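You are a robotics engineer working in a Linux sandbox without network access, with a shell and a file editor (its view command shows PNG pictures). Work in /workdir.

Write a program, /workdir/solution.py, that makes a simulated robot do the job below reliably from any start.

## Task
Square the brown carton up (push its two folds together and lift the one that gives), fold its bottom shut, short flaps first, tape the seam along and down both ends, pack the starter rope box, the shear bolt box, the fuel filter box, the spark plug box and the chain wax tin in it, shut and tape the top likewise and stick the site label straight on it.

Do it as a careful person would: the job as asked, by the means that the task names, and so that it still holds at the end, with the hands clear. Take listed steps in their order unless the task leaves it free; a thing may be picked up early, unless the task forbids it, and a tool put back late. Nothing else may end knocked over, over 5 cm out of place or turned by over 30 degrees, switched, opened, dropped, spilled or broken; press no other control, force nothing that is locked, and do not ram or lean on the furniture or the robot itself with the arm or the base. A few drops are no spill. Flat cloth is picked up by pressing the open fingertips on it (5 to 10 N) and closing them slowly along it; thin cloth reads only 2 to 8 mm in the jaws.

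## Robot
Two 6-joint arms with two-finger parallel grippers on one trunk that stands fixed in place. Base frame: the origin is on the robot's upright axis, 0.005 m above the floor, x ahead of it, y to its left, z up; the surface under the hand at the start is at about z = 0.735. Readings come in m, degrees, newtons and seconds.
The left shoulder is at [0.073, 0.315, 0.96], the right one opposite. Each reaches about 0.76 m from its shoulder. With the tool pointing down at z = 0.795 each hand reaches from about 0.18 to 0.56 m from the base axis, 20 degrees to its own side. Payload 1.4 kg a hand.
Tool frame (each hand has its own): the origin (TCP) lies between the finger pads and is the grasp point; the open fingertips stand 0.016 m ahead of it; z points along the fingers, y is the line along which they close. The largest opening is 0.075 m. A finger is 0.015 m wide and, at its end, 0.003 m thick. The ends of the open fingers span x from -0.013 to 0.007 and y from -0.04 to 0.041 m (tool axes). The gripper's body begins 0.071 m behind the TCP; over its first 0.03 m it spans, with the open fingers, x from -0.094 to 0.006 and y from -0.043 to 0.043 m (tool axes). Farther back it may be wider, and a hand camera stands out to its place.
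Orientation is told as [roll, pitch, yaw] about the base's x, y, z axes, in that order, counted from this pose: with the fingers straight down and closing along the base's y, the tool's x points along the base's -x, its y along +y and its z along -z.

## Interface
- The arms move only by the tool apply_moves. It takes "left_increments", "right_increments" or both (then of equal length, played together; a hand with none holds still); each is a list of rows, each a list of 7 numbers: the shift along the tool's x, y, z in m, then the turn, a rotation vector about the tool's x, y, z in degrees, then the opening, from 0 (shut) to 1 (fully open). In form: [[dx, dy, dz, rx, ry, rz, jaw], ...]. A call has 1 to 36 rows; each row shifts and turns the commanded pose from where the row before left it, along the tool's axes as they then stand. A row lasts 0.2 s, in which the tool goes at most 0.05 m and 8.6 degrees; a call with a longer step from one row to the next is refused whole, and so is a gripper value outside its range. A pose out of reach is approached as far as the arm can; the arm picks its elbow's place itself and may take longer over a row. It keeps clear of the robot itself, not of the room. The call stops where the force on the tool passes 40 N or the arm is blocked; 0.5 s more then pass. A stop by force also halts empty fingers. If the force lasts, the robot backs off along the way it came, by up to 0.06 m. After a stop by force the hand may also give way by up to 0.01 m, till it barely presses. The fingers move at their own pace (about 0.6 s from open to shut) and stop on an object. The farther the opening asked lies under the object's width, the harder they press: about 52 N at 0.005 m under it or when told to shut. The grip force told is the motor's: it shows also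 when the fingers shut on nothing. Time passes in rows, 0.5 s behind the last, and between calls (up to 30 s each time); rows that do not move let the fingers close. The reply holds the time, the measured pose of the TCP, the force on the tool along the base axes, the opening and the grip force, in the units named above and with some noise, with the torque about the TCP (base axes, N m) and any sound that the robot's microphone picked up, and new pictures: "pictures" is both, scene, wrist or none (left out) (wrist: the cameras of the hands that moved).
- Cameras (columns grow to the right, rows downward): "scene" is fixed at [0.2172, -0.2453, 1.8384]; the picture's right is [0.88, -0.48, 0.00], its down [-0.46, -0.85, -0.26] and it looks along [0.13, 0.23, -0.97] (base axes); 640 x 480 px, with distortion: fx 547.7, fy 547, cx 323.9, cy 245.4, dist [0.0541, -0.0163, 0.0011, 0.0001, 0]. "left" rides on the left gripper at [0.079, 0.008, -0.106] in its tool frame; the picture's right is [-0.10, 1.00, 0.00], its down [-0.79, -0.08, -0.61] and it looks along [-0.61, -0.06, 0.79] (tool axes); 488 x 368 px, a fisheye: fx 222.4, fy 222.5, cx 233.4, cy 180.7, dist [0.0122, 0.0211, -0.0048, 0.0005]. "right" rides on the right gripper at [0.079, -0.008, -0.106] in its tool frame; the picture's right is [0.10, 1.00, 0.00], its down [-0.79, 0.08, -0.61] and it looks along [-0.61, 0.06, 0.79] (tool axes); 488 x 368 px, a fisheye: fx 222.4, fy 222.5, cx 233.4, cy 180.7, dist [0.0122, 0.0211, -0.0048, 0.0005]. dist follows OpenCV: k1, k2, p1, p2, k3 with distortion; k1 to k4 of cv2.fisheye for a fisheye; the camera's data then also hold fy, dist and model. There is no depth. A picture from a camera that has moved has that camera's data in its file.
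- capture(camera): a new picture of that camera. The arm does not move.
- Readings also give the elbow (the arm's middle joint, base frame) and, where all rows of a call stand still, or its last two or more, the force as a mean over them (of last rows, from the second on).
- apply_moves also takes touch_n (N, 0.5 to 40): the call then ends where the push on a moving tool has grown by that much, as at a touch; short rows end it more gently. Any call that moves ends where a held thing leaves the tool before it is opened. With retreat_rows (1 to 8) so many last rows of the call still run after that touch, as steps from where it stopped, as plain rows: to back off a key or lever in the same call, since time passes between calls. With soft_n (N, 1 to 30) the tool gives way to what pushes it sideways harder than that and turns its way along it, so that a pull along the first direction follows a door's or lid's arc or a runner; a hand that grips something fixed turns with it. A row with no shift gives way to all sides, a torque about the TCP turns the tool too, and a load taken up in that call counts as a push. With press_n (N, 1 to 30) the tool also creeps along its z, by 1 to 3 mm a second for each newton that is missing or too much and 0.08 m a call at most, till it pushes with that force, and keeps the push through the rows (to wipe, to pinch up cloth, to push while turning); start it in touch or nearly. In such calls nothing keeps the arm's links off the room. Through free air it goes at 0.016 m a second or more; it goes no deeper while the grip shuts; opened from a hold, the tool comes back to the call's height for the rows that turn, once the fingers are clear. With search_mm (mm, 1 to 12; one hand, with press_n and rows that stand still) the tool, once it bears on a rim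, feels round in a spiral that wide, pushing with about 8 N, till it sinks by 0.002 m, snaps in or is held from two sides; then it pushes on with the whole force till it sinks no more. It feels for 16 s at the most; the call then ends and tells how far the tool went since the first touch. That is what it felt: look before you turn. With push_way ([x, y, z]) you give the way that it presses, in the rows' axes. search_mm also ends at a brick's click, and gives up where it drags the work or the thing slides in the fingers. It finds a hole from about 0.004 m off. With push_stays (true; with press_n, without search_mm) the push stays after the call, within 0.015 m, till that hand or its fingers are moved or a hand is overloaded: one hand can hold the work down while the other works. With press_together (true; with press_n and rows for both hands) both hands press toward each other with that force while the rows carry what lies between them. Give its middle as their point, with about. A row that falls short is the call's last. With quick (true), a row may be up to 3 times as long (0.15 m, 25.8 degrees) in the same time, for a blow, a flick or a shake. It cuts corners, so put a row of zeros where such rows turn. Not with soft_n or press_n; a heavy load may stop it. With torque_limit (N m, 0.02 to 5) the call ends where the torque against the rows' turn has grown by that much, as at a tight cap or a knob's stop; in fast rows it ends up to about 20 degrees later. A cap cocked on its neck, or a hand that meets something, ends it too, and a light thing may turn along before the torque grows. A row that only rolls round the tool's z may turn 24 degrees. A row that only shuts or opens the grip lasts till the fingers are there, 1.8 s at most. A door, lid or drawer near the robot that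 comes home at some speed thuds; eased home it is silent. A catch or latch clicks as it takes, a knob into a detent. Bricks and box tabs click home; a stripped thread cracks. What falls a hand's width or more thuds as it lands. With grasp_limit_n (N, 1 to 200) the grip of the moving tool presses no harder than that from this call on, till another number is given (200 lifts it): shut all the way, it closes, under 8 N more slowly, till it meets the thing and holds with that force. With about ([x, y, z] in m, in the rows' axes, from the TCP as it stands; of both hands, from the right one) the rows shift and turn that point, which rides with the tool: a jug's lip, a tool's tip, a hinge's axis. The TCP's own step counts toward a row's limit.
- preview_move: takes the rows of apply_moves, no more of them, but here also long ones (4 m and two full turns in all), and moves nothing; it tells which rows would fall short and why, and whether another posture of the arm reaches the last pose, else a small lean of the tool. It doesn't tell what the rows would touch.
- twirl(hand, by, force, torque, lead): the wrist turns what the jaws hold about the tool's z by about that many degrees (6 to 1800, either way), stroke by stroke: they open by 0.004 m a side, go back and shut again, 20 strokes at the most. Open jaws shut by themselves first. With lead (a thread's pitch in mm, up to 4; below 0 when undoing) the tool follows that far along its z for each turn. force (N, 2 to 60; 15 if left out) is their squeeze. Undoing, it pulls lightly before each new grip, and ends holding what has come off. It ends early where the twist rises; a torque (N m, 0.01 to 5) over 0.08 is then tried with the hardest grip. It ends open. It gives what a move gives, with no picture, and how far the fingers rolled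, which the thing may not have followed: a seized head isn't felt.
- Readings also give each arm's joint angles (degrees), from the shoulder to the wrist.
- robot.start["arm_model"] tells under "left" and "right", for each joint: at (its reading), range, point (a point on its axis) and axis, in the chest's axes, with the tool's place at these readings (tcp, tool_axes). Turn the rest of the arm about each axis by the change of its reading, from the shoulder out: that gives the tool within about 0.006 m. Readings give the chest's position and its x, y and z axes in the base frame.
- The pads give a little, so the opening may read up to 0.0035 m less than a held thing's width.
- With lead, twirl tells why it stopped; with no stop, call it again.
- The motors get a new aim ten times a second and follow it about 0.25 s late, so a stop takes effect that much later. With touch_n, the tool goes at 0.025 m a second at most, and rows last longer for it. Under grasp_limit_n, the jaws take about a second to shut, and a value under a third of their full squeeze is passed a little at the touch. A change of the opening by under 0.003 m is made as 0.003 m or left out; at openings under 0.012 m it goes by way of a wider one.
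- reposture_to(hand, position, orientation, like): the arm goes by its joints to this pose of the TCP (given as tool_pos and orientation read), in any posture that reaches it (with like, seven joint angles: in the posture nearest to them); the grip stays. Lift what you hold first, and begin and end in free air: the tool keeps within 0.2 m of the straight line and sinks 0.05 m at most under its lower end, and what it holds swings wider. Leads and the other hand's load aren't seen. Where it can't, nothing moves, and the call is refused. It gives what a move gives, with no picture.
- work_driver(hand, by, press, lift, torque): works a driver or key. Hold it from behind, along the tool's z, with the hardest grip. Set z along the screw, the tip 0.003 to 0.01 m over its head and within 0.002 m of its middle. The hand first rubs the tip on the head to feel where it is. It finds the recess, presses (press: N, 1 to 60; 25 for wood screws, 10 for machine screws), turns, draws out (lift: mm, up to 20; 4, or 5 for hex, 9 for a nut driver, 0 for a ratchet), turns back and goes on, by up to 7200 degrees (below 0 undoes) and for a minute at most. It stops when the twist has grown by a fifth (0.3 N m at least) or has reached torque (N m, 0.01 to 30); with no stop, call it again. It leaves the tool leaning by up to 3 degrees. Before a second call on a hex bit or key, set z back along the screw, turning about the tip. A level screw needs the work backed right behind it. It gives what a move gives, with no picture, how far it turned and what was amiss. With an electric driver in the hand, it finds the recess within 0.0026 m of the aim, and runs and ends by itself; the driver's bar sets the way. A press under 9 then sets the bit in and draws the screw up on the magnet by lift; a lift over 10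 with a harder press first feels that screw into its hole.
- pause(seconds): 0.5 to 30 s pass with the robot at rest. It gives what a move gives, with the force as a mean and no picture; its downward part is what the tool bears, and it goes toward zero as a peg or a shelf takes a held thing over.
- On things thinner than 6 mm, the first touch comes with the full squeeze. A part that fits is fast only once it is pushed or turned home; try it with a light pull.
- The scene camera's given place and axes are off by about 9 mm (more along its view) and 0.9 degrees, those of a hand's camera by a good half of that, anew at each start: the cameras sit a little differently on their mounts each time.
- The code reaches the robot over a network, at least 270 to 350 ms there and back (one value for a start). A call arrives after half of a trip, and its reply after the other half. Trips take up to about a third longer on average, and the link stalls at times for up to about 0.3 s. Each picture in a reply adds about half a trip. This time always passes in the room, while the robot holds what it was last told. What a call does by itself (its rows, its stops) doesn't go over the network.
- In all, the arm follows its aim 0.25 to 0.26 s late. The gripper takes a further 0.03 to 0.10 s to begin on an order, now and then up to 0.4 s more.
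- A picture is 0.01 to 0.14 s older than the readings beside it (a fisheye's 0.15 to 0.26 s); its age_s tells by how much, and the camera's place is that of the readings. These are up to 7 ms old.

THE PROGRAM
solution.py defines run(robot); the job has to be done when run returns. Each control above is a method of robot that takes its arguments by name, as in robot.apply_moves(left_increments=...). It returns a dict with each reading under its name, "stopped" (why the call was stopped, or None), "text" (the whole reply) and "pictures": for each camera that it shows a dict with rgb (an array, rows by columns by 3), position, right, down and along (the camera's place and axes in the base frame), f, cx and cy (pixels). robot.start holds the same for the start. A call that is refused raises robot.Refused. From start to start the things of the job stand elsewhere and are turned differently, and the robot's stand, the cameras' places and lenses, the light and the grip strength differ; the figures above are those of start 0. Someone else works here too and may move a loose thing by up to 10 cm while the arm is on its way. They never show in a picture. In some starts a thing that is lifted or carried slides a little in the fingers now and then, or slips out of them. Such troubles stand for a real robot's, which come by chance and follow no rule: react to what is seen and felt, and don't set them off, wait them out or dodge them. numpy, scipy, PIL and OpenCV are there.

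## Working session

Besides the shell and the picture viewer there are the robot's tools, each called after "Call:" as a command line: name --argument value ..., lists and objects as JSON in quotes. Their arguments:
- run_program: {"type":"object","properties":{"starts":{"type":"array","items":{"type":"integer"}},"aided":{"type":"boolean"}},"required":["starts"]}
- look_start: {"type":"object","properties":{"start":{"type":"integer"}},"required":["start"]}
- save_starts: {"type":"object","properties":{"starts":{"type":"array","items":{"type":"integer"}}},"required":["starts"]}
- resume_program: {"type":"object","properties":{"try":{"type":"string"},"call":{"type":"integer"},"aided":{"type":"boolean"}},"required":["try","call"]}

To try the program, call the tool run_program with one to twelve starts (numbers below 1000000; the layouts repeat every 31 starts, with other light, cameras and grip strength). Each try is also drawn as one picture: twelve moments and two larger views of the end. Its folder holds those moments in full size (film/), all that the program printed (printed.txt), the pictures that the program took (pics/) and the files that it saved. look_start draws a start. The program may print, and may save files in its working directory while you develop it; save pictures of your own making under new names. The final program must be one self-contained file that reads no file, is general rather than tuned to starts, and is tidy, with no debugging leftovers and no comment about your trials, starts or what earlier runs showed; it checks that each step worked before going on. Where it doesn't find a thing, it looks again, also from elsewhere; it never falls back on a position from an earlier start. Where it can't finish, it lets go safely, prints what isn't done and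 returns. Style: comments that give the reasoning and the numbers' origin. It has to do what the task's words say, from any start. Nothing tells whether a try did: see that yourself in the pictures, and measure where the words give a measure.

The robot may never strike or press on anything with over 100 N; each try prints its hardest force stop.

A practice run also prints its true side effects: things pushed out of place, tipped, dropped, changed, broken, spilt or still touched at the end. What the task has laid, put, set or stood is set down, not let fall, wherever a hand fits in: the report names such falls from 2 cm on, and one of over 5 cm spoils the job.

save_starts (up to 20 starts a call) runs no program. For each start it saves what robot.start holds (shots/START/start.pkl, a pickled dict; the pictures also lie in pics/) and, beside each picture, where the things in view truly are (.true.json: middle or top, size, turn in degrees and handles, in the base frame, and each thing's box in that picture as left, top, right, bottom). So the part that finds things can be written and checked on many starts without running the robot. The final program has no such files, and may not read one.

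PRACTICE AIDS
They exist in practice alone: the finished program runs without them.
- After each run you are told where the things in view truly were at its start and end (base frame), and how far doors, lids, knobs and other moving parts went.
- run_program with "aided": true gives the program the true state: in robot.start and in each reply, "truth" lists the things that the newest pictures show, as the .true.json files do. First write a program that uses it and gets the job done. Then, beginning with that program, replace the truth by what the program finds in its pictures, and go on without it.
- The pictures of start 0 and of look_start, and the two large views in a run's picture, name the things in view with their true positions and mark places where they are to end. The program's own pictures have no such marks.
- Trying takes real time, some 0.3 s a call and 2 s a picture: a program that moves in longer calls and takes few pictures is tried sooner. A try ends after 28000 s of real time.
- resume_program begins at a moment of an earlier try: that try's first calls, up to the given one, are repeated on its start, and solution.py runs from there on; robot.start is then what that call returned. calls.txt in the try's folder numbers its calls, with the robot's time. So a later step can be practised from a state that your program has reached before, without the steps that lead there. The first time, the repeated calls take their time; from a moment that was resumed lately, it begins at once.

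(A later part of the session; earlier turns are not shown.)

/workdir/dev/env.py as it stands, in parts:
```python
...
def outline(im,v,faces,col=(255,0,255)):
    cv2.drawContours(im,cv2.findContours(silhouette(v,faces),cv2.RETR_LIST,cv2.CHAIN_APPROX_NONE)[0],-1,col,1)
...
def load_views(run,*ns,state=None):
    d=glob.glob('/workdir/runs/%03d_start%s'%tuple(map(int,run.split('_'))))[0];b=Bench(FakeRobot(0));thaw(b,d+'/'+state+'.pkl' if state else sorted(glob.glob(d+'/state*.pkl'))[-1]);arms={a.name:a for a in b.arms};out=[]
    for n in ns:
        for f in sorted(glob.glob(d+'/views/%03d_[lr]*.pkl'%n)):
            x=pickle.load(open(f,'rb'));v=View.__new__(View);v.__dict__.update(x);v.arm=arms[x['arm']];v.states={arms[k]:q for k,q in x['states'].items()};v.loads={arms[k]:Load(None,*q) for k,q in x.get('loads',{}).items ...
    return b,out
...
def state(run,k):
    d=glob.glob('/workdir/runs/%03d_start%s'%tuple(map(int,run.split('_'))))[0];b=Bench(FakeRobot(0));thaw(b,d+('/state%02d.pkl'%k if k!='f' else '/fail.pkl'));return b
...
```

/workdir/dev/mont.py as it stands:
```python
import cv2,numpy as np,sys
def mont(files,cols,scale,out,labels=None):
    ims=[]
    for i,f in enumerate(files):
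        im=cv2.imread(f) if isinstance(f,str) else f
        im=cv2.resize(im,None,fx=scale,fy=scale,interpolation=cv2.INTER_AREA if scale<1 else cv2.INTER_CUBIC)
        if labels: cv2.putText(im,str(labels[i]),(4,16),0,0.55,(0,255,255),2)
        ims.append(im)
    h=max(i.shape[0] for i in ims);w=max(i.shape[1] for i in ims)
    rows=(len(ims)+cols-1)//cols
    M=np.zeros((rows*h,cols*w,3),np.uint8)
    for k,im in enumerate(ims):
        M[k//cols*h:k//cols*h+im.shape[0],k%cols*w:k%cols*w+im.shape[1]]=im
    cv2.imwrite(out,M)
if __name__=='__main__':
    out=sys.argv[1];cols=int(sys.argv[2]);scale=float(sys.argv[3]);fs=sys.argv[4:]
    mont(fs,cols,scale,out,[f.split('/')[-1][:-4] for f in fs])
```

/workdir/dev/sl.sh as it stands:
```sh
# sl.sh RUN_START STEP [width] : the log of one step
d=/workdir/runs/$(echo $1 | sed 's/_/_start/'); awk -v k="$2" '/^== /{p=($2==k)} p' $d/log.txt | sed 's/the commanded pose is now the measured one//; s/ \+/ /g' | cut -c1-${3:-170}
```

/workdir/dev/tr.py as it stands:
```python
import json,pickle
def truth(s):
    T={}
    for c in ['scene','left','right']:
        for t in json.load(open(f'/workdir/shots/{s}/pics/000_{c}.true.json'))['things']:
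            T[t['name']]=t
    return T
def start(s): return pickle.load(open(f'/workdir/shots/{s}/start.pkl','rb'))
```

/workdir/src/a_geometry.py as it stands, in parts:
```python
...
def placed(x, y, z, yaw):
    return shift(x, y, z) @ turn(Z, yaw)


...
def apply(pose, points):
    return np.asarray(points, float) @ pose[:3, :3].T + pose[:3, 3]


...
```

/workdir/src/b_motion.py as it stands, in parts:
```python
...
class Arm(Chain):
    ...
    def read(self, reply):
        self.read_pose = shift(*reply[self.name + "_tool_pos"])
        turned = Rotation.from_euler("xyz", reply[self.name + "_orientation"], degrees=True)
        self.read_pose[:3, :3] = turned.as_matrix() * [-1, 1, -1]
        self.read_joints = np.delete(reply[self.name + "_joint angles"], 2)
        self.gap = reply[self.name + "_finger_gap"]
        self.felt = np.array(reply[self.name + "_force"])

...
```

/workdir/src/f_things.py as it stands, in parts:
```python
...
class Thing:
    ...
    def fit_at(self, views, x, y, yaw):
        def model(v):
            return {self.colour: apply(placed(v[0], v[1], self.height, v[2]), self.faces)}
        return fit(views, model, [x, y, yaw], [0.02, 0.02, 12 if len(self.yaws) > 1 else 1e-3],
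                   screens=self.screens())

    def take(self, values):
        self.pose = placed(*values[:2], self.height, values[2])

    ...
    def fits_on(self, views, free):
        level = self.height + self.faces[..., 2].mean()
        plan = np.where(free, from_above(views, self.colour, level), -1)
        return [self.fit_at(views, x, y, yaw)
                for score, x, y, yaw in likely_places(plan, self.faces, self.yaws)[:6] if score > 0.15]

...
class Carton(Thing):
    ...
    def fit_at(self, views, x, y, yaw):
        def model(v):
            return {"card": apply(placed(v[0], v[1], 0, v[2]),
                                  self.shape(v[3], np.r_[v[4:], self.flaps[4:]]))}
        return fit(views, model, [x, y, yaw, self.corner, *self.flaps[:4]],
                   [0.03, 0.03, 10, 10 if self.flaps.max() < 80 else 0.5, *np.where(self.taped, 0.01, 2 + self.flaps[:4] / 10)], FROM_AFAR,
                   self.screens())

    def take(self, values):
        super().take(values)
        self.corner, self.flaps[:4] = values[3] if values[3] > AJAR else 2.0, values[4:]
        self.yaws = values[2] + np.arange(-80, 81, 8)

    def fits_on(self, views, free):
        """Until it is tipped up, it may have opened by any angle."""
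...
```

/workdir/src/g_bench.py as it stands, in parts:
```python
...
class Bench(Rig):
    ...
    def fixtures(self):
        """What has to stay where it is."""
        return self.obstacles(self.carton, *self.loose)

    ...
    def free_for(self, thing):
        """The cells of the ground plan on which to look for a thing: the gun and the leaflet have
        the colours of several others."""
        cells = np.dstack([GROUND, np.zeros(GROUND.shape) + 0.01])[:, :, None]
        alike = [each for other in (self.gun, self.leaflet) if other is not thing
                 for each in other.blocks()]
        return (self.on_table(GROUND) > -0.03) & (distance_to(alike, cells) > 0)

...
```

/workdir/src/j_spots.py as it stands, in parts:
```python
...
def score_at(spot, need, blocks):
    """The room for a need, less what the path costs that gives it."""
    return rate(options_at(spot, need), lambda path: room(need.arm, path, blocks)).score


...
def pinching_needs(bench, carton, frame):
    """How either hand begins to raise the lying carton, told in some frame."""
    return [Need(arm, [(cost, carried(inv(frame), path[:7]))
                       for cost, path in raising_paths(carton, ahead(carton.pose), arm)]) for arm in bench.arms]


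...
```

```bash
cd /workdir && cat runs/14[145]_*/log.txt | grep -E "fit #[0-9]+ carton  " | sed 's/.* m[01]\.[0-9]* \([0-9]*\) .*/\1/' | sort -n | head -12 | tr '\n' ' '; cat > /tmp/t.py <<'E'
exec(open('/workdir/dev/env.py').read())
b,v=load_views('145_133',45,state='state02');c=b.carton
c.pose=placed(.46,-.15,0,-108)
fs=c.fits_on(v,b.free_for(c))
for f in sorted(fs,key=lambda f:-f.match)[:6]: print(f.values[:4],round(f.match,2),int(f.shown))
c.corner=85;f=c.fit_at(v,.43,-.105,-80);print('true',f.values[:4],f.match,f.shown)
c.take(f.values);ims=[]
for w in v:
    im=np.ascontiguousarray(w.rgb[...,::-1]);outline(im,w,apply(c.pose,c.faces));ims.append(im[::-1,::-1].copy())
ims.append(cv2.resize(cv2.imread(sorted(glob.glob('/workdir/runs/145_start133/film/*'))[9]),(488,368)));print(sorted(os.listdir('/workdir/runs/145_start133/film')))
mont(ims,3,1,'/workdir/v/a.png')
b=state('145_133',2);c=b.carton;blocks=b.fixtures()
print([score_at(np.eye(4),n,blocks) for n in pinching_needs(b,c,np.eye(4))])
E
python3 /tmp/t.py; sed -n 41,46p runs/145_start133/calls.txt
```

```text
165 475 482 491 506 547 553 605 617 622 623 639 [ 0.427 -0.091  7.753 66.813] 0.76 703
[ 0.428 -0.091  7.974 66.208] 0.75 712
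[  0.426  -0.098 -82.088  91.626] 0.75 609
[ 0.447 -0.088  7.796 64.535] 0.66 795
[ 0.448 -0.088  7.705 63.825] 0.66 795
[ 0.446 -0.088  7.75  64.784] 0.65 803
true [  0.424  -0.099 -79.751  83.828] 0.4519623732444326 593.3907270403265
['00_0s.png', '01_13s.png', '02_29s.png', '03_40s.png', '04_71s.png', '05_82s.png', '06_88s.png', '07_102s.png', '08_118s.png', '09_156s.png', '10_174s.png', '11_182s.png']
[-1.0, 0.0072499999999999995]
41 125.1 s apply_moves
42 155.7 s apply_moves
43 156.7 s apply_moves
44 164.5 s apply_moves
45 165.5 s apply_moves
46 168.8 s apply_moves
```

View /workdir/v/a.png

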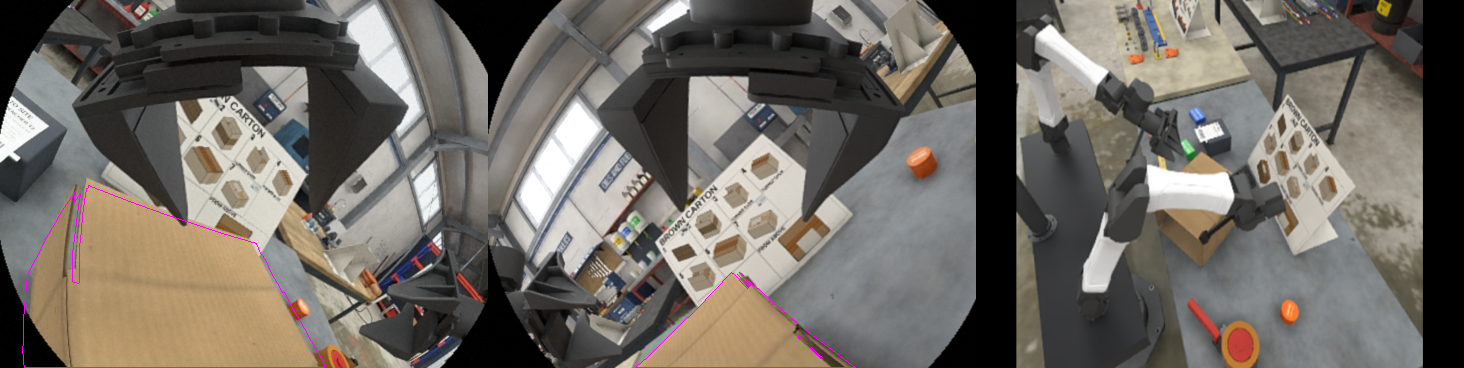

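```bash
cd /workdir && sh dev/sl.sh 145_121 2 150 | head -16; sh dev/sl.sh 145_121 7 190 | head -22; sh dev/sl.sh 145_132 11 190 | head -16;  sh dev/sl.sh 145_132 10 190 | tail -3
```

```text
== 2 stand it on end #54 t=176 cpu=29
 tip [0.36 0. ] -78 ['right'] 0.015
 FAILED #55 the right arm finds no free way
 tip [0.36 0. ] -78 ['right'] 0.015
 FAILED #59 the right arm finds no free way
 tip [0.36 0. ] -78 ['right'] 0.015
 FAILED #63 the right arm finds no free way
 tip [0.36 0. ] -78 ['right'] 0.015
 fit #69 carton [0.451 0.069] [-59 89 2 0 1 1] m0.77 1132 d[-3 8 0] lw=87 brown=[0.458, 0.071] -59
 > astride #70 t=301 |l e[-2 -2 -2] 0d F[-3 0 -1] g0 |r e[2 0 0] 0d F[-1 -2 1] g46 lw=87 brown=[0.458, 0.071] -59
 > pinched #72 t=306 |l e[-2 -2 -2] 0d F[-3 -1 0] g0 |r e[5 3 7] 3d F[-1 -1 0] g7 bbf=-6 lw=87 brown=[0.461, 0.073] -59
 became 0.8992 0.522
 fit #76 carton [0.361 0.012] [-78 83 1 0 1 1] m0.90 1290 d[ 1 12 0] lw=81 brown=[0.29, 0.008] -78
== 7 turn the carton over #148 t=581 cpu=137
 spot [ 0.414 -0.023] 18 0.015 here
 tip [0.42 0.025] 18 ['left', 'right'] 0.015
 fit #150 carton [ 0.416 -0.02 ] [-162 91 90 90 90 90] m0.87 1098 d[ 2 4 -1] bbf=90 fbf=90 lbf=97 rbf=94 brown=[0.397, 0.051] -163
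 became 0.7745 0.3452
 fit #154 carton [0.424 0.021] [22 90 90 90 90 90] m0.77 1402 d[ 4 -4 4] bbf=90 fbf=90 rbf=94 brown=[0.403, 0.094] 111
 tip [0.4 0.05] 0 ['right'] 0.015
 fit #157 carton [0.423 0.018] [21 90 90 90 90 90] m0.68 1115 d[ 0 -3 -1] bbf=90 fbf=90 rbf=94 brown=[0.403, 0.094] 111
 > astride #158 t=620 |l e[-4 -2 -2] 0d F[-3 -1 -1] g75 |r e[ 0 0 -3] 1d F[-3 -1 0] g52 bbf=90 fbf=90 rbf=94 brown=[0.403, 0.094] 111
 > pinched #160 t=624 |l e[-4 -2 -2] 0d F[-2 0 -2] g75 |r e[5 3 5] 2d F[-2 0 0] g13 bbf=90 fbf=90 rbf=94 rtf=-5 brown=[0.405, 0.095] 99
 !! #161 {'stopped': 'stopped in row 6 (right hand): the held thing left the tool; '} |l e[-4 -2 -2] 0d F[0 0 1] g75 |r e[40 15 43] 10d F[1 0 0] g3
 FAILED #163 a move ended early (stopped in row 6 (right hand): the held thing left the tool; )
 became 0.1608 0.3037
 fit #167 carton NO [0.45 0.017] [34 90 90 90 90 90] m0.30 946 d[27 0 13] bbf=90 fbf=90 rbf=93 rtf=-38 brown=[0.484, 0.032] -113
 fit #167 carton NO [0.45 0.017] [34 90 90 90 90 90] m0.30 946 d[27 0 13] bbf=90 fbf=90 rbf=93 rtf=-38 brown=[0.484, 0.032] -113
 !! #169 {'stopped': 'stopped in row 5 (right hand): the held thing left the tool; '} |l e[0 1 0] 0d F[ 2 -1 1] g75 |r e[11 0 50] 3d F[-1 1 -2] g36
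 FAILED #171 a move ended early (stopped in row 5 (right hand): the held thing left the tool; )
 fit #173 carton NO [0.402 0.012] [39 90 90 90 90 90] m0.15 1090 d[-22 -6 18] bbf=90 fbf=90 rbf=92 rtf=-18 brown=[0.286, 0.108] 147
 fit #173 carton NO [0.353 0.029] [-32 90 90 90 90 90] m0.50 1434 d[-70 11 -53] bbf=90 fbf=90 rbf=92 rtf=-18 brown=[0.286, 0.108] 147
 fit #175 carton NO [0.344 0.066] [57 90 90 90 90 90] m0.50 1171 d[-80 49 36] bbf=90 fbf=90 rbf=92 rtf=-18 brown=[0.286, 0.108] 147
 fit #175 carton NO [0.344 0.066] [57 90 90 90 90 90] m0.50 1171 d[-80 49 36] bbf=90 fbf=90 rbf=92 rtf=-18 brown=[0.286, 0.108] 147
 fit #191 carton NO [ 0.41 -0.007] [22 90 90 90 90 90] m0.19 2437 d[-13 -25 2] bbf=90 fbf=90 lbf=95 lw=92 brown=[0.286, 0.108] 147
== 11 pack the spark plug box #239 t=806 cpu=91
 spot [ 0.336 -0.04 ] -93 0.015 here
 fit #241 spark plug box [0.525 0.355] [42] m0.71 428 d[8 8 1] 
 take spark plug box |l e[-4 0 -3] 0d F[1 0 0] g25
 !! #247 {'stopped': 'stopped in row 10 (left hand): the held thing left the tool; '} |l e[ -7 -199 159] 64d F[-1 1 -1] g0 |r e[-5 2 -1] 0d F[1 1 0] g39
 FAILED #249 a move ended early (stopped in row 10 (left hand): the held thing left the tool; )
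 fit #252 spark plug box NO [0.524 0.154] [-20] m0.00 356 d[0 0 0] 
 fit #252 spark plug box NO [0.574 0.238] [20] m0.86 46 d[50 84 40] 
 fit #256 spark plug box NO [0.524 0.154] [-20] m0.00 226 d[0 0 0] 
 fit #256 spark plug box NO [0.578 0.17 ] [116] m0.82 74 d[ 53 16 136] 
 fit #258 spark plug box NO [0.524 0.154] [-20] m0.00 213 d[0 0 0] 
 fit #258 spark plug box NO [0.6 0.225] [30] m0.00 0 d[76 71 50] 
 fit #274 spark plug box NO [0.524 0.154] [-20] m0.00 1018 d[0 0 0] 
 fit #274 spark plug box NO [0.602 0.182] [59] m0.03 367 d[77 28 79] 
 FAILED #274 the spark plug box is nowhere to be seen
find:1440 <- search:1538 <- recover:1532 <- persist:1519 <- run:2805
 gauge #236 fuel filter box [-1.36 3.186 -0.022] 1 162.2 False
 down |l e[ 9 -12 8] 4d F[0 1 5] g38
rope[ 7 41 8] y0 t3; bolt[ 3 37 35] y-6 t3; filter[ 24 -48 16] y1 t4; 0.5197874
```

```bash
cd /workdir && cat src/f_things.py
```

```text
# ---------------------------------------------------------------- the things on the table

class Thing:
    """A rigid thing that lies on the table: how it looks, the room it takes, and where it is."""

    def __init__(self, name, colour, faces, boxes, yaws, height=0.0, weight=0.0, centre=(0, 0, 0)):
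        self.name, self.colour, self.faces, self.boxes = name, colour, faces, boxes
        self.yaws = yaws  # the ways it may lie
        self.height = height  # of its frame over the table
        self.weight, self.centre = weight, centre
        self.pose = None  # while it is not found yet, in a hand or packed
        self.home = None  # where it was first taken from
        self.arm = None  # the one on its side of the table
        self.neighbours = []

    def blocks(self):
        return [] if self.pose is None else [block(*box, self.pose) for box in self.boxes]

    def blocks_at_home(self):
        return [] if self.home is None else [block(*box, self.home) for box in self.boxes]

    def screens(self):
        """The blocks of the other things that are high enough to hide a part of this one."""
        blocks = [each for other in self.neighbours for each in Thing.blocks(other)]
        return [(pose, half) for pose, half in blocks if pose[2, 3] + half[2] > 0.02]

    def facing(self, tool):
        return self.pose

    def as_load(self, tool, pose=None):
        """What a tool will carry that grasps the thing where it lies, or holds it at a pose."""
        seat = inv(tool) @ (self.facing(tool) if pose is None else pose)
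        blocks = [block(*box, seat) for box in self.boxes]
        return Load(self, self.weight, apply(seat, self.centre), seat, blocks, balls_on(blocks))

    def fit_at(self, views, x, y, yaw):
        def model(v):
            return {self.colour: apply(placed(v[0], v[1], self.height, v[2]), self.faces)}
        return fit(views, model, [x, y, yaw], [0.02, 0.02, 12 if len(self.yaws) > 1 else 1e-3],
                   screens=self.screens())

    def take(self, values):
        self.pose = placed(*values[:2], self.height, values[2])

    def accept(self, found):
        """Take a fit's values if it is good; less will do if it only confirms what was believed."""
        stayed = self.pose is not None and norm(found.values[:2] - self.pose[:2, 3]) < 0.012
        good = found.match > (0.4 if stayed else 0.55) and found.shown > (70 if stayed else 100)
        if good:
            self.take(found.values)
        return good

    def refit(self, views):
        """Correct the pose by views in which the thing should be about where it was."""
        return self.accept(self.fit_at(views, *self.pose[:2, 3], yaw_of(self.pose)))

    def fits_on(self, views, free):
        level = self.height + self.faces[..., 2].mean()
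        plan = np.where(free, from_above(views, self.colour, level), -1)
        return [self.fit_at(views, x, y, yaw)
                for score, x, y, yaw in likely_places(plan, self.faces, self.yaws)[:6] if score > 0.15]

    def best_fit(self, views, free):
        """Look for the thing where it was and on all the free cells of the ground plan."""
        fits = self.fits_on(views, free)
        if self.pose is not None:
            fits.append(self.fit_at(views, *self.pose[:2, 3], yaw_of(self.pose)))
        fits = [found for found in fits if free[norm(GROUND - found.values[:2]) < 0.03].any()]
        return max(fits, key=lambda found: found.match, default=Fit(np.zeros(3), 0, 0, None))


class Gun(Thing):
    width, grip = 0.022, 200  # of its handle; as hard as the jaws can
    pitches = 34, 28, 20, 10, 0

    def __init__(self):
        super().__init__("tape gun", "gun", np.vstack([GUN_HANDLE, GUN_ROLL]), GUN_BOXES,
                         range(-110, 71, 10), GUN_HALF, 4.3, (0.015, -0.005, 0))

    @staticmethod
    def grasp(pitch=34):
        """Across the handle, just behind the roll. More pitch would put the camera on the handle."""
        return hand([-0.04 - 0.0012 * max(25 - pitch, 0), HANDLE_Y, -0.015], 0, pitch)

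    def grasps(self):
        for pitch in self.pitches:
            yield (34 - pitch) / 3000, [Aim(shift(z=height) @ self.pose @ self.grasp(pitch), 0.05)
                                        for height in (0.08, 0)]

    def drawing_paths(self):
        """Taken nearer to the handle's end, it cannot be lifted but drawn along the table."""
        inward = unit((self.arm.shoulder - self.pose)[:3, 3] * [1, 1, 0])
        for back, pitch, far, way in itertools.product((0.08, 0.11, 0.14), (25, 34, 44), (0.07, 0.04), (0, -40, 40)):
            grasp = self.pose @ hand([-back, HANDLE_Y, -0.01], 0, pitch)
            drawn = shift(*far * apply(turn(Z, way), inward)) @ grasp
            yield (back - far) / 20 + abs(way) / 2e4, [
                Aim(shift(z=0.06) @ grasp, 0.05), Aim(grasp, 0.05), *[Aim(grasp, 0)] * 4, Aim(drawn, 0),
                *[Aim(drawn, 0.05)] * 3, Aim(shift(z=0.06) @ drawn, 0.05)]


class Good(Thing):
    """One of the things to pack; its frame is in the middle of its foot."""

    grip = 12  # newtons; a light box is spoilt by a hard grip
    pitches = -2, -5, 1, 5, 12, -12, 24, 36, 48

    def __init__(self, name, colour, size):
        self.size = length, width, height = size
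        self.width, self.round = width, length == width
        box = (-length / 2, length / 2, -width / 2, width / 2, 0, height)
        outline = circle(0, 0, length / 2) if self.round else rectangle(*box[:4])
        super().__init__(name, colour, prism(outline, 0, height), [box],
                         [0] if self.round else range(0, 180, 30), 0.0, 0.7, height / 2 * Z)

    def facing(self, tool):
        """Of its poses that look alike, the one whose y is nearest to the tool's."""
        off = wrap(yaw_of(tool @ turn(Z, 90)) - 90 - yaw_of(self.pose))
        return self.pose @ turn(Z, off if self.round else 180 * (abs(off) > 90))

    def grasp(self, pitch=-3, lean=0):
        """Across its width, half way down. Held off its middle, it would swivel between the pads."""
        return hand([0.012 * sin(pitch), 0, self.size[2] / 2 + 0.002], 0, pitch, lean)

    def grasps(self):
        outward = np.degrees(np.arctan2(*(self.pose - self.arm.shoulder)[1::-1, 3]))
        yaws = outward + np.arange(-75, 76, 25) if self.round else yaw_of(self.pose) + np.array([0, 180])
        gap = min(self.width + 0.022, OPENING)
        for yaw, pitch, lean in itertools.product(yaws, self.pitches, (0, -8, 8, -16, 16)):
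            rise = gap / 2 * abs(sin(lean))  # of one open finger, while the other sinks as much
            pose = placed(*self.pose[:2, 3], -rise, yaw) @ self.grasp(pitch, lean)
            if 4 * rise < self.size[2] + 0.004:
                yield (abs(pitch) / 6000 + abs(lean) / 2000 + abs(wrap(yaw - outward)) / 1e5,
                       [Aim(shift(z=height) @ pose, gap) for height in (0.06, 0.03, 0)])

    def drawing_paths(self):
        """Two slanting fingers reach 12 mm down behind its far edge and draw it along."""
        for yaw, pitch, far, aside in itertools.product(range(0, 360, 30 if self.round else 90),
                                                        (30, 40, 46, 51, 56), (0.08, 0.05), (0, 0.25, -0.25)):
            deep, wide = np.roll(self.size[:2], yaw // 90)
            yield pitch / 1e4 + (0.08 - far) / 10 + abs(aside) / 100, [
                touching(self.pose @ turn(Z, yaw), [deep / 2 + out - way, aside * way, self.size[2] + up],
                         hand(0 * Z, 0, pitch), [0.006, 0, TIP - 0.012 / cos(pitch)], gap=wide / 2)
                for out, up, way in ((0.008, 0.05, 0), (0.008, 0, 0), (0, 0, far / 2), (0, 0, far), (0.008, 0.05, far))]


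class Carton(Thing):
    """The carton, with its frame on the table under its middle. It changes shape: corner is the
    angle between its walls, flaps how far each is folded in, and tilt how it rests."""

    name, colour, yaws, height, pose = "carton", "card", range(-135, -40, 5), 0.0, None

    def __init__(self):
        self.corner, self.flaps, self.tilt = 2.0, np.zeros(8), turn(X, 90)
        self.taped = False  # whether the flaps at +z are

    def at(self, pose):
        """A likeness of the carton at another pose."""
        other = copy.copy(self)
        other.pose, other.flaps = pose, self.flaps.copy()
        return other

    def become(self, other):
        vars(self).update(vars(other))

    def shut(self):
        """Its likeness with the upper flaps taped down."""
        other = self.at(self.pose)
        other.corner, other.flaps[:4], other.taped = 90.0, 90, True
        return other

    def tipped(self, goal):
        """Its likeness after a quarter turn away from the robot. When it then stands, its ends are
        renamed so that +z is up."""
        other = self.at(goal)
        other.tilt = (turn(Y, 90) @ inv(ahead(self.pose)) @ self.pose @ self.tilt).round()
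        if other.tilt[2, 2] < 0:
            other.tilt, other.flaps = other.tilt @ turn(Y, 180), np.roll(self.flaps, 4)
            other.corner, other.taped = 180 - self.corner, False
        if other.tilt[2, 2] > 0:
            other.pose, other.tilt = goal @ other.tilt, np.eye(4)
        other.yaws = yaw_of(other.pose) + np.arange(-40, 41, 8)
        return other

    @property
    def stands(self):
        return self.tilt[2, 2] > 0.5

    def holds(self, pose):
        return (np.abs(inv(self.pose) @ pose)[:2, 3] < [LONG / 2, SHORT / 2]).all()

    def shape(self, corner, flaps):
        faces = apply(self.tilt, carton_faces(corner, flaps))
        return faces - faces[..., 2].min() * Z

    @property
    def faces(self):
        return self.shape(self.corner, self.flaps)

    @property
    def boxes(self):
        return [np.c_[self.faces.min((0, 1)), self.faces.max((0, 1))].ravel()]

    @property
    def body(self):
        """The frame in its middle."""
        return resting(self.pose, self.tilt, carton_faces(self.corner, self.flaps))

    @property
    def top(self):
        """The frame between the hinges of the standing carton's upper long flaps."""
        return self.body @ shift(z=HEIGHT / 2)

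    def blocks(self):
        if self.pose is None:
            return []
        return [block(-length / 2, length / 2, -CARD, 0, 0, depth, self.body @ pose)
                for pose, length, depth in carton_panels(self.corner, self.flaps)]

    def fit_at(self, views, x, y, yaw):
        def model(v):
            return {"card": apply(placed(v[0], v[1], 0, v[2]),
                                  self.shape(v[3], np.r_[v[4:], self.flaps[4:]]))}
        return fit(views, model, [x, y, yaw, self.corner, *self.flaps[:4]],
                   [0.03, 0.03, 10, 10 if self.flaps.max() < 80 else 0.5, *np.where(self.taped, 0.01, 2 + self.flaps[:4] / 10)], FROM_AFAR,
                   self.screens())

    def take(self, values):
        super().take(values)
        self.corner, self.flaps[:4] = values[3] if values[3] > AJAR else 2.0, values[4:]
        self.yaws = values[2] + np.arange(-80, 81, 8)

    def fits_on(self, views, free):
        """Until it is tipped up, it may have opened by any angle."""
        believed, fits = self.corner, []
        opening = self.pose is not None and np.allclose(self.tilt, turn(X, 90))
        for self.corner in (2, 25, 55, 85) if opening else [believed]:
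            fits += super().fits_on(views, free)
            fits += [self.fit_at(views, *self.pose[:2, 3], yaw_of(self.pose))] if opening else []
        self.corner = believed
        return fits
```

```bash
cd /workdir && cat src/g_bench.py
```

```text
# ---------------------------------------------------------------- looking and finding ways

AMPLE = 0.015  # more clearance than this is no better: a hand gets within about 5 mm of its aim
Choice = namedtuple("Choice", "score room option")


def clearance(arm, path, blocks):
    frames = arm.links(arm.joints_for(np.array([aim.pose for aim in path]))[0])
    return distance_to(blocks, arm_balls(frames, arm.gap, arm.load)).min()


def room(arm, path, blocks, load=None):
    """The least clearance along a path of aims; a degree from a joint's stop counts as 1.5 mm.
    Only the fingers and what they hold may touch the table."""
    q, margin = arm.joints_for(np.array([aim.pose for aim in path]))
    if margin.min() < 0:
        return -1.0
    frames = arm.links(q)
    gap = max(arm.gap if aim.gap is None else aim.gap for aim in path)
    spare = min(0.0015 * margin.min(), (body_balls(frames) @ [0, 0, 1, -1]).min() + 0.005,
                distance_to(blocks, arm_balls(frames, gap, load or arm.load)).min())
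    # For a push the hand is sent farther than it gets, and the robot refuses that near its chest.
    sent = [at + GIVE * arm.torques(links, apply(aim.pose, aim.at), aim.force)
            for at, links, aim in zip(q, frames, path) if spare > 0 and norm(aim.force) > 6]
    return min(spare, distance_to(CHEST, body_balls(arm.links(sent))).min()) if sent else spare


def rate(options, room_for):
    """Of (cost, option) pairs, the one with the most room beyond its cost."""
    chosen = Choice(-1.0, -1.0, None)
    for cost, option in sorted(options, key=lambda pair: pair[0]):
        if AMPLE - cost <= chosen.score:
            break
        spare = min(room_for(option), AMPLE)
        if spare > 0 and spare - cost > chosen.score:
            chosen = Choice(spare - cost, spare, option)
    return chosen


def needed(option, what):
    if option is None:
        raise Failed(f"there is no room to {what}")
    return option


def choose(options, room_for, what):
    return needed(rate(options, room_for).option, what)


def best_path(arm, options, blocks, load=None):
    return rate(options, lambda path: room(arm, path, blocks, load)).option


def best_room(arm, options, blocks, load=None):
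    return rate(options, lambda path: room(arm, path, blocks, load)).room


def choose_path(arm, options, blocks, what):
    return needed(best_path(arm, options, blocks), what)


def swept_by(arm, path, load=None):
    return [each for aim in path for each in
            arm_blocks(arm.links(arm.joints_for(aim.pose)[0]), aim.gap or 0, load or arm.load)]


def carried(change, path):
    """A path that has gone along with a thing's change of pose."""
    return [aim._replace(pose=change @ aim.pose, force=change[:3, :3] @ aim.force) for aim in path]


class Bench(Rig):
    """The robot at its table, with all that lies on it."""

    def __init__(self, robot):
        super().__init__(robot)
        self.table = None
        self.leaflet = Thing("leaflet", "white", LEAFLET_SHEET, LEAFLET_BOXES, range(-30, 31, 10))
        self.carton = Carton()
        self.gun = Gun()
        self.label = Thing("label", "white", LABEL_SHEET, FEEDER_BOXES, range(-60, 61, 10),
                           FEEDER_HEIGHT)
        self.label_place = None  # on the carton's top, once it is laid
        self.goods = [Good(name, *looks) for name, looks in GOODS.items()]
        self.things = [self.leaflet, self.carton, self.gun, self.label, *self.goods]
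        self.loose = [*self.goods, self.gun]
        for thing in self.things:  # the leaflet stands behind them all
            thing.neighbours = [other for other in self.things[1:] if other is not thing]
        self.dice = np.random.default_rng(0)

    def obstacles(self, *but):
        return CHEST + [each for thing in self.things if thing not in but for each in thing.blocks()]

    def fixtures(self):
        """What has to stay where it is."""
        return self.obstacles(self.carton, *self.loose)

    def other(self, arm):
        return self.arms[arm is self.left]

    def other_arm(self, arm, aim=None):
        """The other arm, where it is or at an aim, with the distance that the robot keeps from it."""
        return [(at, half + 0.015) for at, half in swept_by(self.other(arm), [aim or self.other(arm).aim])]

    def on_table(self, points):
        """How far points are inside the table's rim."""
        inside = np.asarray(points)[..., :2] - self.table[:2, 3]
        return (TABLE_HALF - np.abs(inside @ self.table[:2, :2])).min(-1)

    def route(self, arm, goal, blocks, berth=0.03):
        """Joint angles that lead to an aim round the blocks: the shortest way through poses
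        scattered above the straight one, of which only as many legs are checked as need be."""
        gap = max(arm.gap, goal.gap or 0)
        ends = np.array([arm.aim.pose, goal.pose])
        q = arm.joints_for(ends)[0]
        near = q[0] + (q[1] - q[0]) * self.dice.uniform(-0.1, 1.1, (300, 1)) + self.dice.normal(0, 12, (300, 6))
        near[:, 1:3] -= self.dice.uniform(0, 30, (300, 2))  # shoulder and elbow raise the hand
        nodes, margin = arm.joints_for(np.vstack([*(shift(z=z) @ ends for z in (0.04, 0.08, 0.14, 0.2)),
                                                  arm.links(near)[:, -1]]))
        nodes = np.vstack([q, nodes[margin > 6]])

        def clearance(joints):
            return distance_to([*blocks, block(-2, 2, -2, 2, -1, 0)], arm_balls(arm.links(joints), gap, arm.load))

        # A swing gives things a wide berth, except near its ends where they are closer.
        spare = clearance(q)

        def clear(joints):
            least = np.minimum(spare - 0.003 + berth / 60 * norm(joints[:, None] - q), berth).min(1)
            return clearance(joints) >= least

        nodes = nodes[clear(nodes)]
        cost, checked = norm((nodes[:, None] - nodes) * SWEEP) + 10, set()
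        while len(checked) < 300:
            before, chain = dijkstra(cost, indices=0, return_predecessors=True)[1], [1]
            while chain[0] > 0:
                chain.insert(0, before[chain[0]])
            if chain[0] < 0:
                break
            legs = [leg for leg in zip(chain, chain[1:]) if leg not in checked]
            if not legs:
                return nodes[chain[1:]]
            a, b = legs[0]
            checked.add((a, b))
            if not clear(np.linspace(nodes[a], nodes[b], int(cost[a, b] / 4))).all():
                cost[a, b] = cost[b, a] = np.inf
        if berth > 0.01:
            return self.route(arm, goal, blocks, berth / 2)
        raise Failed(f"the {arm.name} arm finds no free way")

    def travel(self, goals):
        """Take arms through free air to their aims: together if they stay apart, else in turn."""
        for arm, goal in goals.items():
            if goal.gap is not None:
                if arm.load.thing:
                    raise Failed(f"the {arm.name} hand is not free")
                arm.aim = arm.aim._replace(gap=goal.gap)
        if len(goals) == 2:
            ways = eased({arm: self.route(arm, goals[arm], self.obstacles()) for arm in goals})
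            left, right = (arm.links(ways[arm]) for arm in self.arms)
            if all(distance_to(arm_blocks(a, OPENING, self.left.load),
                               arm_balls(b, OPENING, self.right.load)) > 0.04
                   for a, b in zip(left, right)):
                self.swing(ways)
                return
        for arm in sorted(goals, key=lambda arm: -room(arm, [goals[arm]], self.other_arm(arm))):
            self.swing(eased({arm: self.route(arm, goals[arm], self.obstacles() + self.other_arm(arm))}))

    def withdraw(self):
        """Take hands that touch something back into free air."""
        for arm in self.arms:
            ways = [((back + up + 2 * out) / 100,
                     [Aim(shift(0, out * arm.side, up) @ arm.pose @ shift(z=-back) @ turn(Y, -pitch))])
                    for back, up, pitch in ((0, 0, 0), (0, 0.06, 0), (0.06, 0, 0), (0.05, 0.04, 0),
                                            (0.05, 0.1, 10), (0.05, 0.15, 20)) for out in (0, 0.05)]
            path = (best_path(arm, ways, self.obstacles() + self.other_arm(arm))
                    or best_path(arm, ways[2:], CHEST) or ways[0][1])
            with contextlib.suppress(Failed):  # then it stays as far as it has got
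                if not arm.load.blocks and arm.gap > arm.aim.gap + 0.0015:  # it is shut on a flap
                    self.move({arm: [Aim(arm.pose, max(arm.gap, 0.03))]}, rest=2)
                self.move({arm: path}, speed=0.06)

    def free_arms(self):
        return [arm for arm in self.arms if not arm.load.blocks]

    def viewpoint(self, arm, point, distance, blocks, aside=0.0):
        """A pose from which a hand's camera, on its own side of a point, looks down at it."""
        way = np.degrees(np.arctan2(*(point - arm.shoulder[:3, 3])[1::-1])) - arm.side * (15 + aside)
        options = []
        for yaw, pitch, further in itertools.product(range(-40, 41, 20), (-10, 5, 20, 35, 50),
                                                     (1, 0.8, 1.2, 1.5)):
            # The middle of what the fingers leave of the picture is 20 degrees off their line.
            pose = (hand(point, way + yaw, pitch) @ turn(Y, -20) @ shift(z=-distance * further)
                    @ turn(Y, 20) @ shift(*FINGERTIP - arm.mount[:3, 3]))
            options.append(((abs(yaw) + abs(pitch - 25)) / 4000 + abs(further - 1) / 50, Aim(pose)))
        return rate(options, lambda aim: room(arm, [aim], blocks) - 0.015).option

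    def views_of(self, point, arms, distance=0.36, aside=0.0):
        goals = {}
        for arm in arms:
            # An arm that stays, or whose pose is chosen already, is in the way of this one.
            beside = self.other_arm(arm, *goals.values()) if goals or len(arms) == 1 else []
            goals[arm] = self.viewpoint(arm, point, distance, self.obstacles() + beside, aside) or arm.aim
        self.travel(goals)
        return self.look(arms)

    def approach(self, paths, watched=False):
        """Bring hands to the start of their paths. An idle arm that is in the way or is to watch
        goes first, if it can to where it sees the carton."""
        for arm, path in paths.items():
            idle, swept = self.other(arm), swept_by(arm, path)
            if idle not in paths and (watched or clearance(idle, [idle.aim], swept) < 0.05):
                blocks = self.obstacles() + self.other_arm(idle) + [(at, half + 0.05) for at, half in swept]
                aims = (self.viewpoint(idle, point, 0.36, blocks, 15)
                        for point in np.linspace(self.carton.body[:3, 3], [0.5, 0.45 * idle.side, 0], 4))
                self.travel({idle: next(filter(None, aims), idle.aim)})
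        self.travel({arm: path[0] for arm, path in paths.items()})

    def free_for(self, thing):
        """The cells of the ground plan on which to look for a thing: the gun and the leaflet have
        the colours of several others."""
        cells = np.dstack([GROUND, np.zeros(GROUND.shape) + 0.01])[:, :, None]
        alike = [each for other in (self.gun, self.leaflet) if other is not thing
                 for each in other.blocks()]
        return (self.on_table(GROUND) > -0.03) & (distance_to(alike, cells) > 0)

    def seen_in(self, thing, views):
        """Whether the views show a thing, where it was or elsewhere; its pose is then set."""
        return (thing.pose is not None and thing.refit(views)
                or thing.accept(thing.best_fit(views, self.free_for(thing))))

    def find(self, thing, views=()):
        """Locate a thing in the views at hand; failing that, look at it, and then all round."""
        if views and self.seen_in(thing, views):
            return
        self.withdraw()
        arms = self.free_arms()
        if thing.pose is not None:
            middle = apply(thing.pose, thing.faces.mean((0, 1)))
            nearest = min(arms, key=lambda arm: norm(arm.shoulder[:3, 3] - middle))
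            for distance, aside in ((0.38, 0), (0.45, -25)):
                views = self.views_of(middle, arms if thing is self.carton else [nearest], distance, aside)
                if self.seen_in(thing, views):
                    return
        views = []
        for arm in arms:
            for x, y in ((0.45, 0.05), (0.6, 0.3), (0.55, 0.55), (0.35, 0.45)):
                views += self.views_of(np.array([x, y * arm.side, 0]), [arm], 0.4, -15)
        if not self.seen_in(thing, views):
            raise Failed(f"the {thing.name} is nowhere to be seen")

    def reach_for(self, thing, plan):
        """Bring hands to the start of the paths that plan() gives, and return these paths as they
        have to run for where the thing is seen from there: it may have been moved meanwhile."""
        for _ in range(4):
            paths, before = plan(), thing.pose
            self.approach(paths, thing is self.carton)
            views = self.look(self.arms if thing is self.carton else list(paths))
            in_sight = thing.refit(views)
            if not in_sight:
                self.find(thing, views)
            if (np.abs(change_of(before, thing.pose)) < [0.012] * 3 + [6] * 3).all():
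                paths = {arm: carried(thing.pose @ inv(before), path) for arm, path in paths.items()}
                if not in_sight:
                    self.approach(paths)
                return paths
            if norm(change_of(before, thing.pose)[:3]) > 0.03:
                break
        raise Failed(f"the {thing.name} is not where the hands expect it")

    def reach_for_carton(self, options, what, arms=None):
        """The same at the carton, for each hand by the best of its options(arm)."""
        return self.reach_for(self.carton, lambda: {
            arm: choose_path(arm, options(arm), self.obstacles(self.carton), what) for arm in arms or self.arms})

    def carton_became(self, after):
        """Find the carton, and tell whether it looks more as it should after some work than before."""
        carton, before = self.carton, self.carton.at(self.carton.pose)
        carton.become(after)
        views = self.views_of(carton.body[:3, 3], self.free_arms())
        new, old = (state.best_fit(views, self.free_for(carton)).match for state in (after, before))
        LOG('  became', new, old)
        if new < old - 0.02:
            carton.become(before)
        self.find(carton, views)
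        return new >= old - 0.02

    def survey(self):
        """Look all round, calibrate arms and cameras, and find the table and all that is on it."""
        views = []
        for q in SURVEY:
            self.swing(eased({arm: [q] for arm in self.arms}), gap=0)
            views += self.look()
        points = calibrate(views, self.arms)
        for arm in self.arms:
            arm.grey = balance([view for view in views if view.arm is arm])
        _, x, y, yaw = likely_places(from_above(views, "table", 0), TABLE_TOP, range(-24, 25, 3))[0]
        top = fit(views, lambda v: {"table": apply(nudge(v), TABLE_TOP)}, [x, y, 0, 0, 0, yaw],
                  [0.05, 0.05, 0.01, 1, 1, 3], FROM_AFAR)
        if top.match < 0.4:
            raise Failed("the table's rim is not to be seen")
        self.table = placed(*top.values[:2], 0, top.values[5])
        for arm in self.arms:
            arm.shoulder = self.table @ inv(nudge(top.values)) @ arm.shoulder
            arm.aim = arm.aim._replace(pose=arm.pose)
        for view in views:
            view.place()
        # Nothing on the table but the leaflet is higher than the feeder.
        high = points[(self.on_table(points) > 0) & (np.abs(points[:, 2] - 0.18) < 0.09)]
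        self.leaflet.pose = placed(*np.median(high, axis=0)[:2], 0, yaw) @ shift(-0.09, -0.02)
        for _ in range(3):
            self.leaflet.take(self.leaflet.fit_at(views, *self.leaflet.pose[:2, 3],
                                                  yaw_of(self.leaflet.pose)).values)
        for thing in [thing for thing in self.things[1:] if not self.seen_in(thing, views)]:
            self.find(thing)
        for thing in self.loose:
            thing.arm = self.left if (inv(self.table) @ thing.pose)[1, 3] > 0 else self.right
        self.gun.arm = self.right
```

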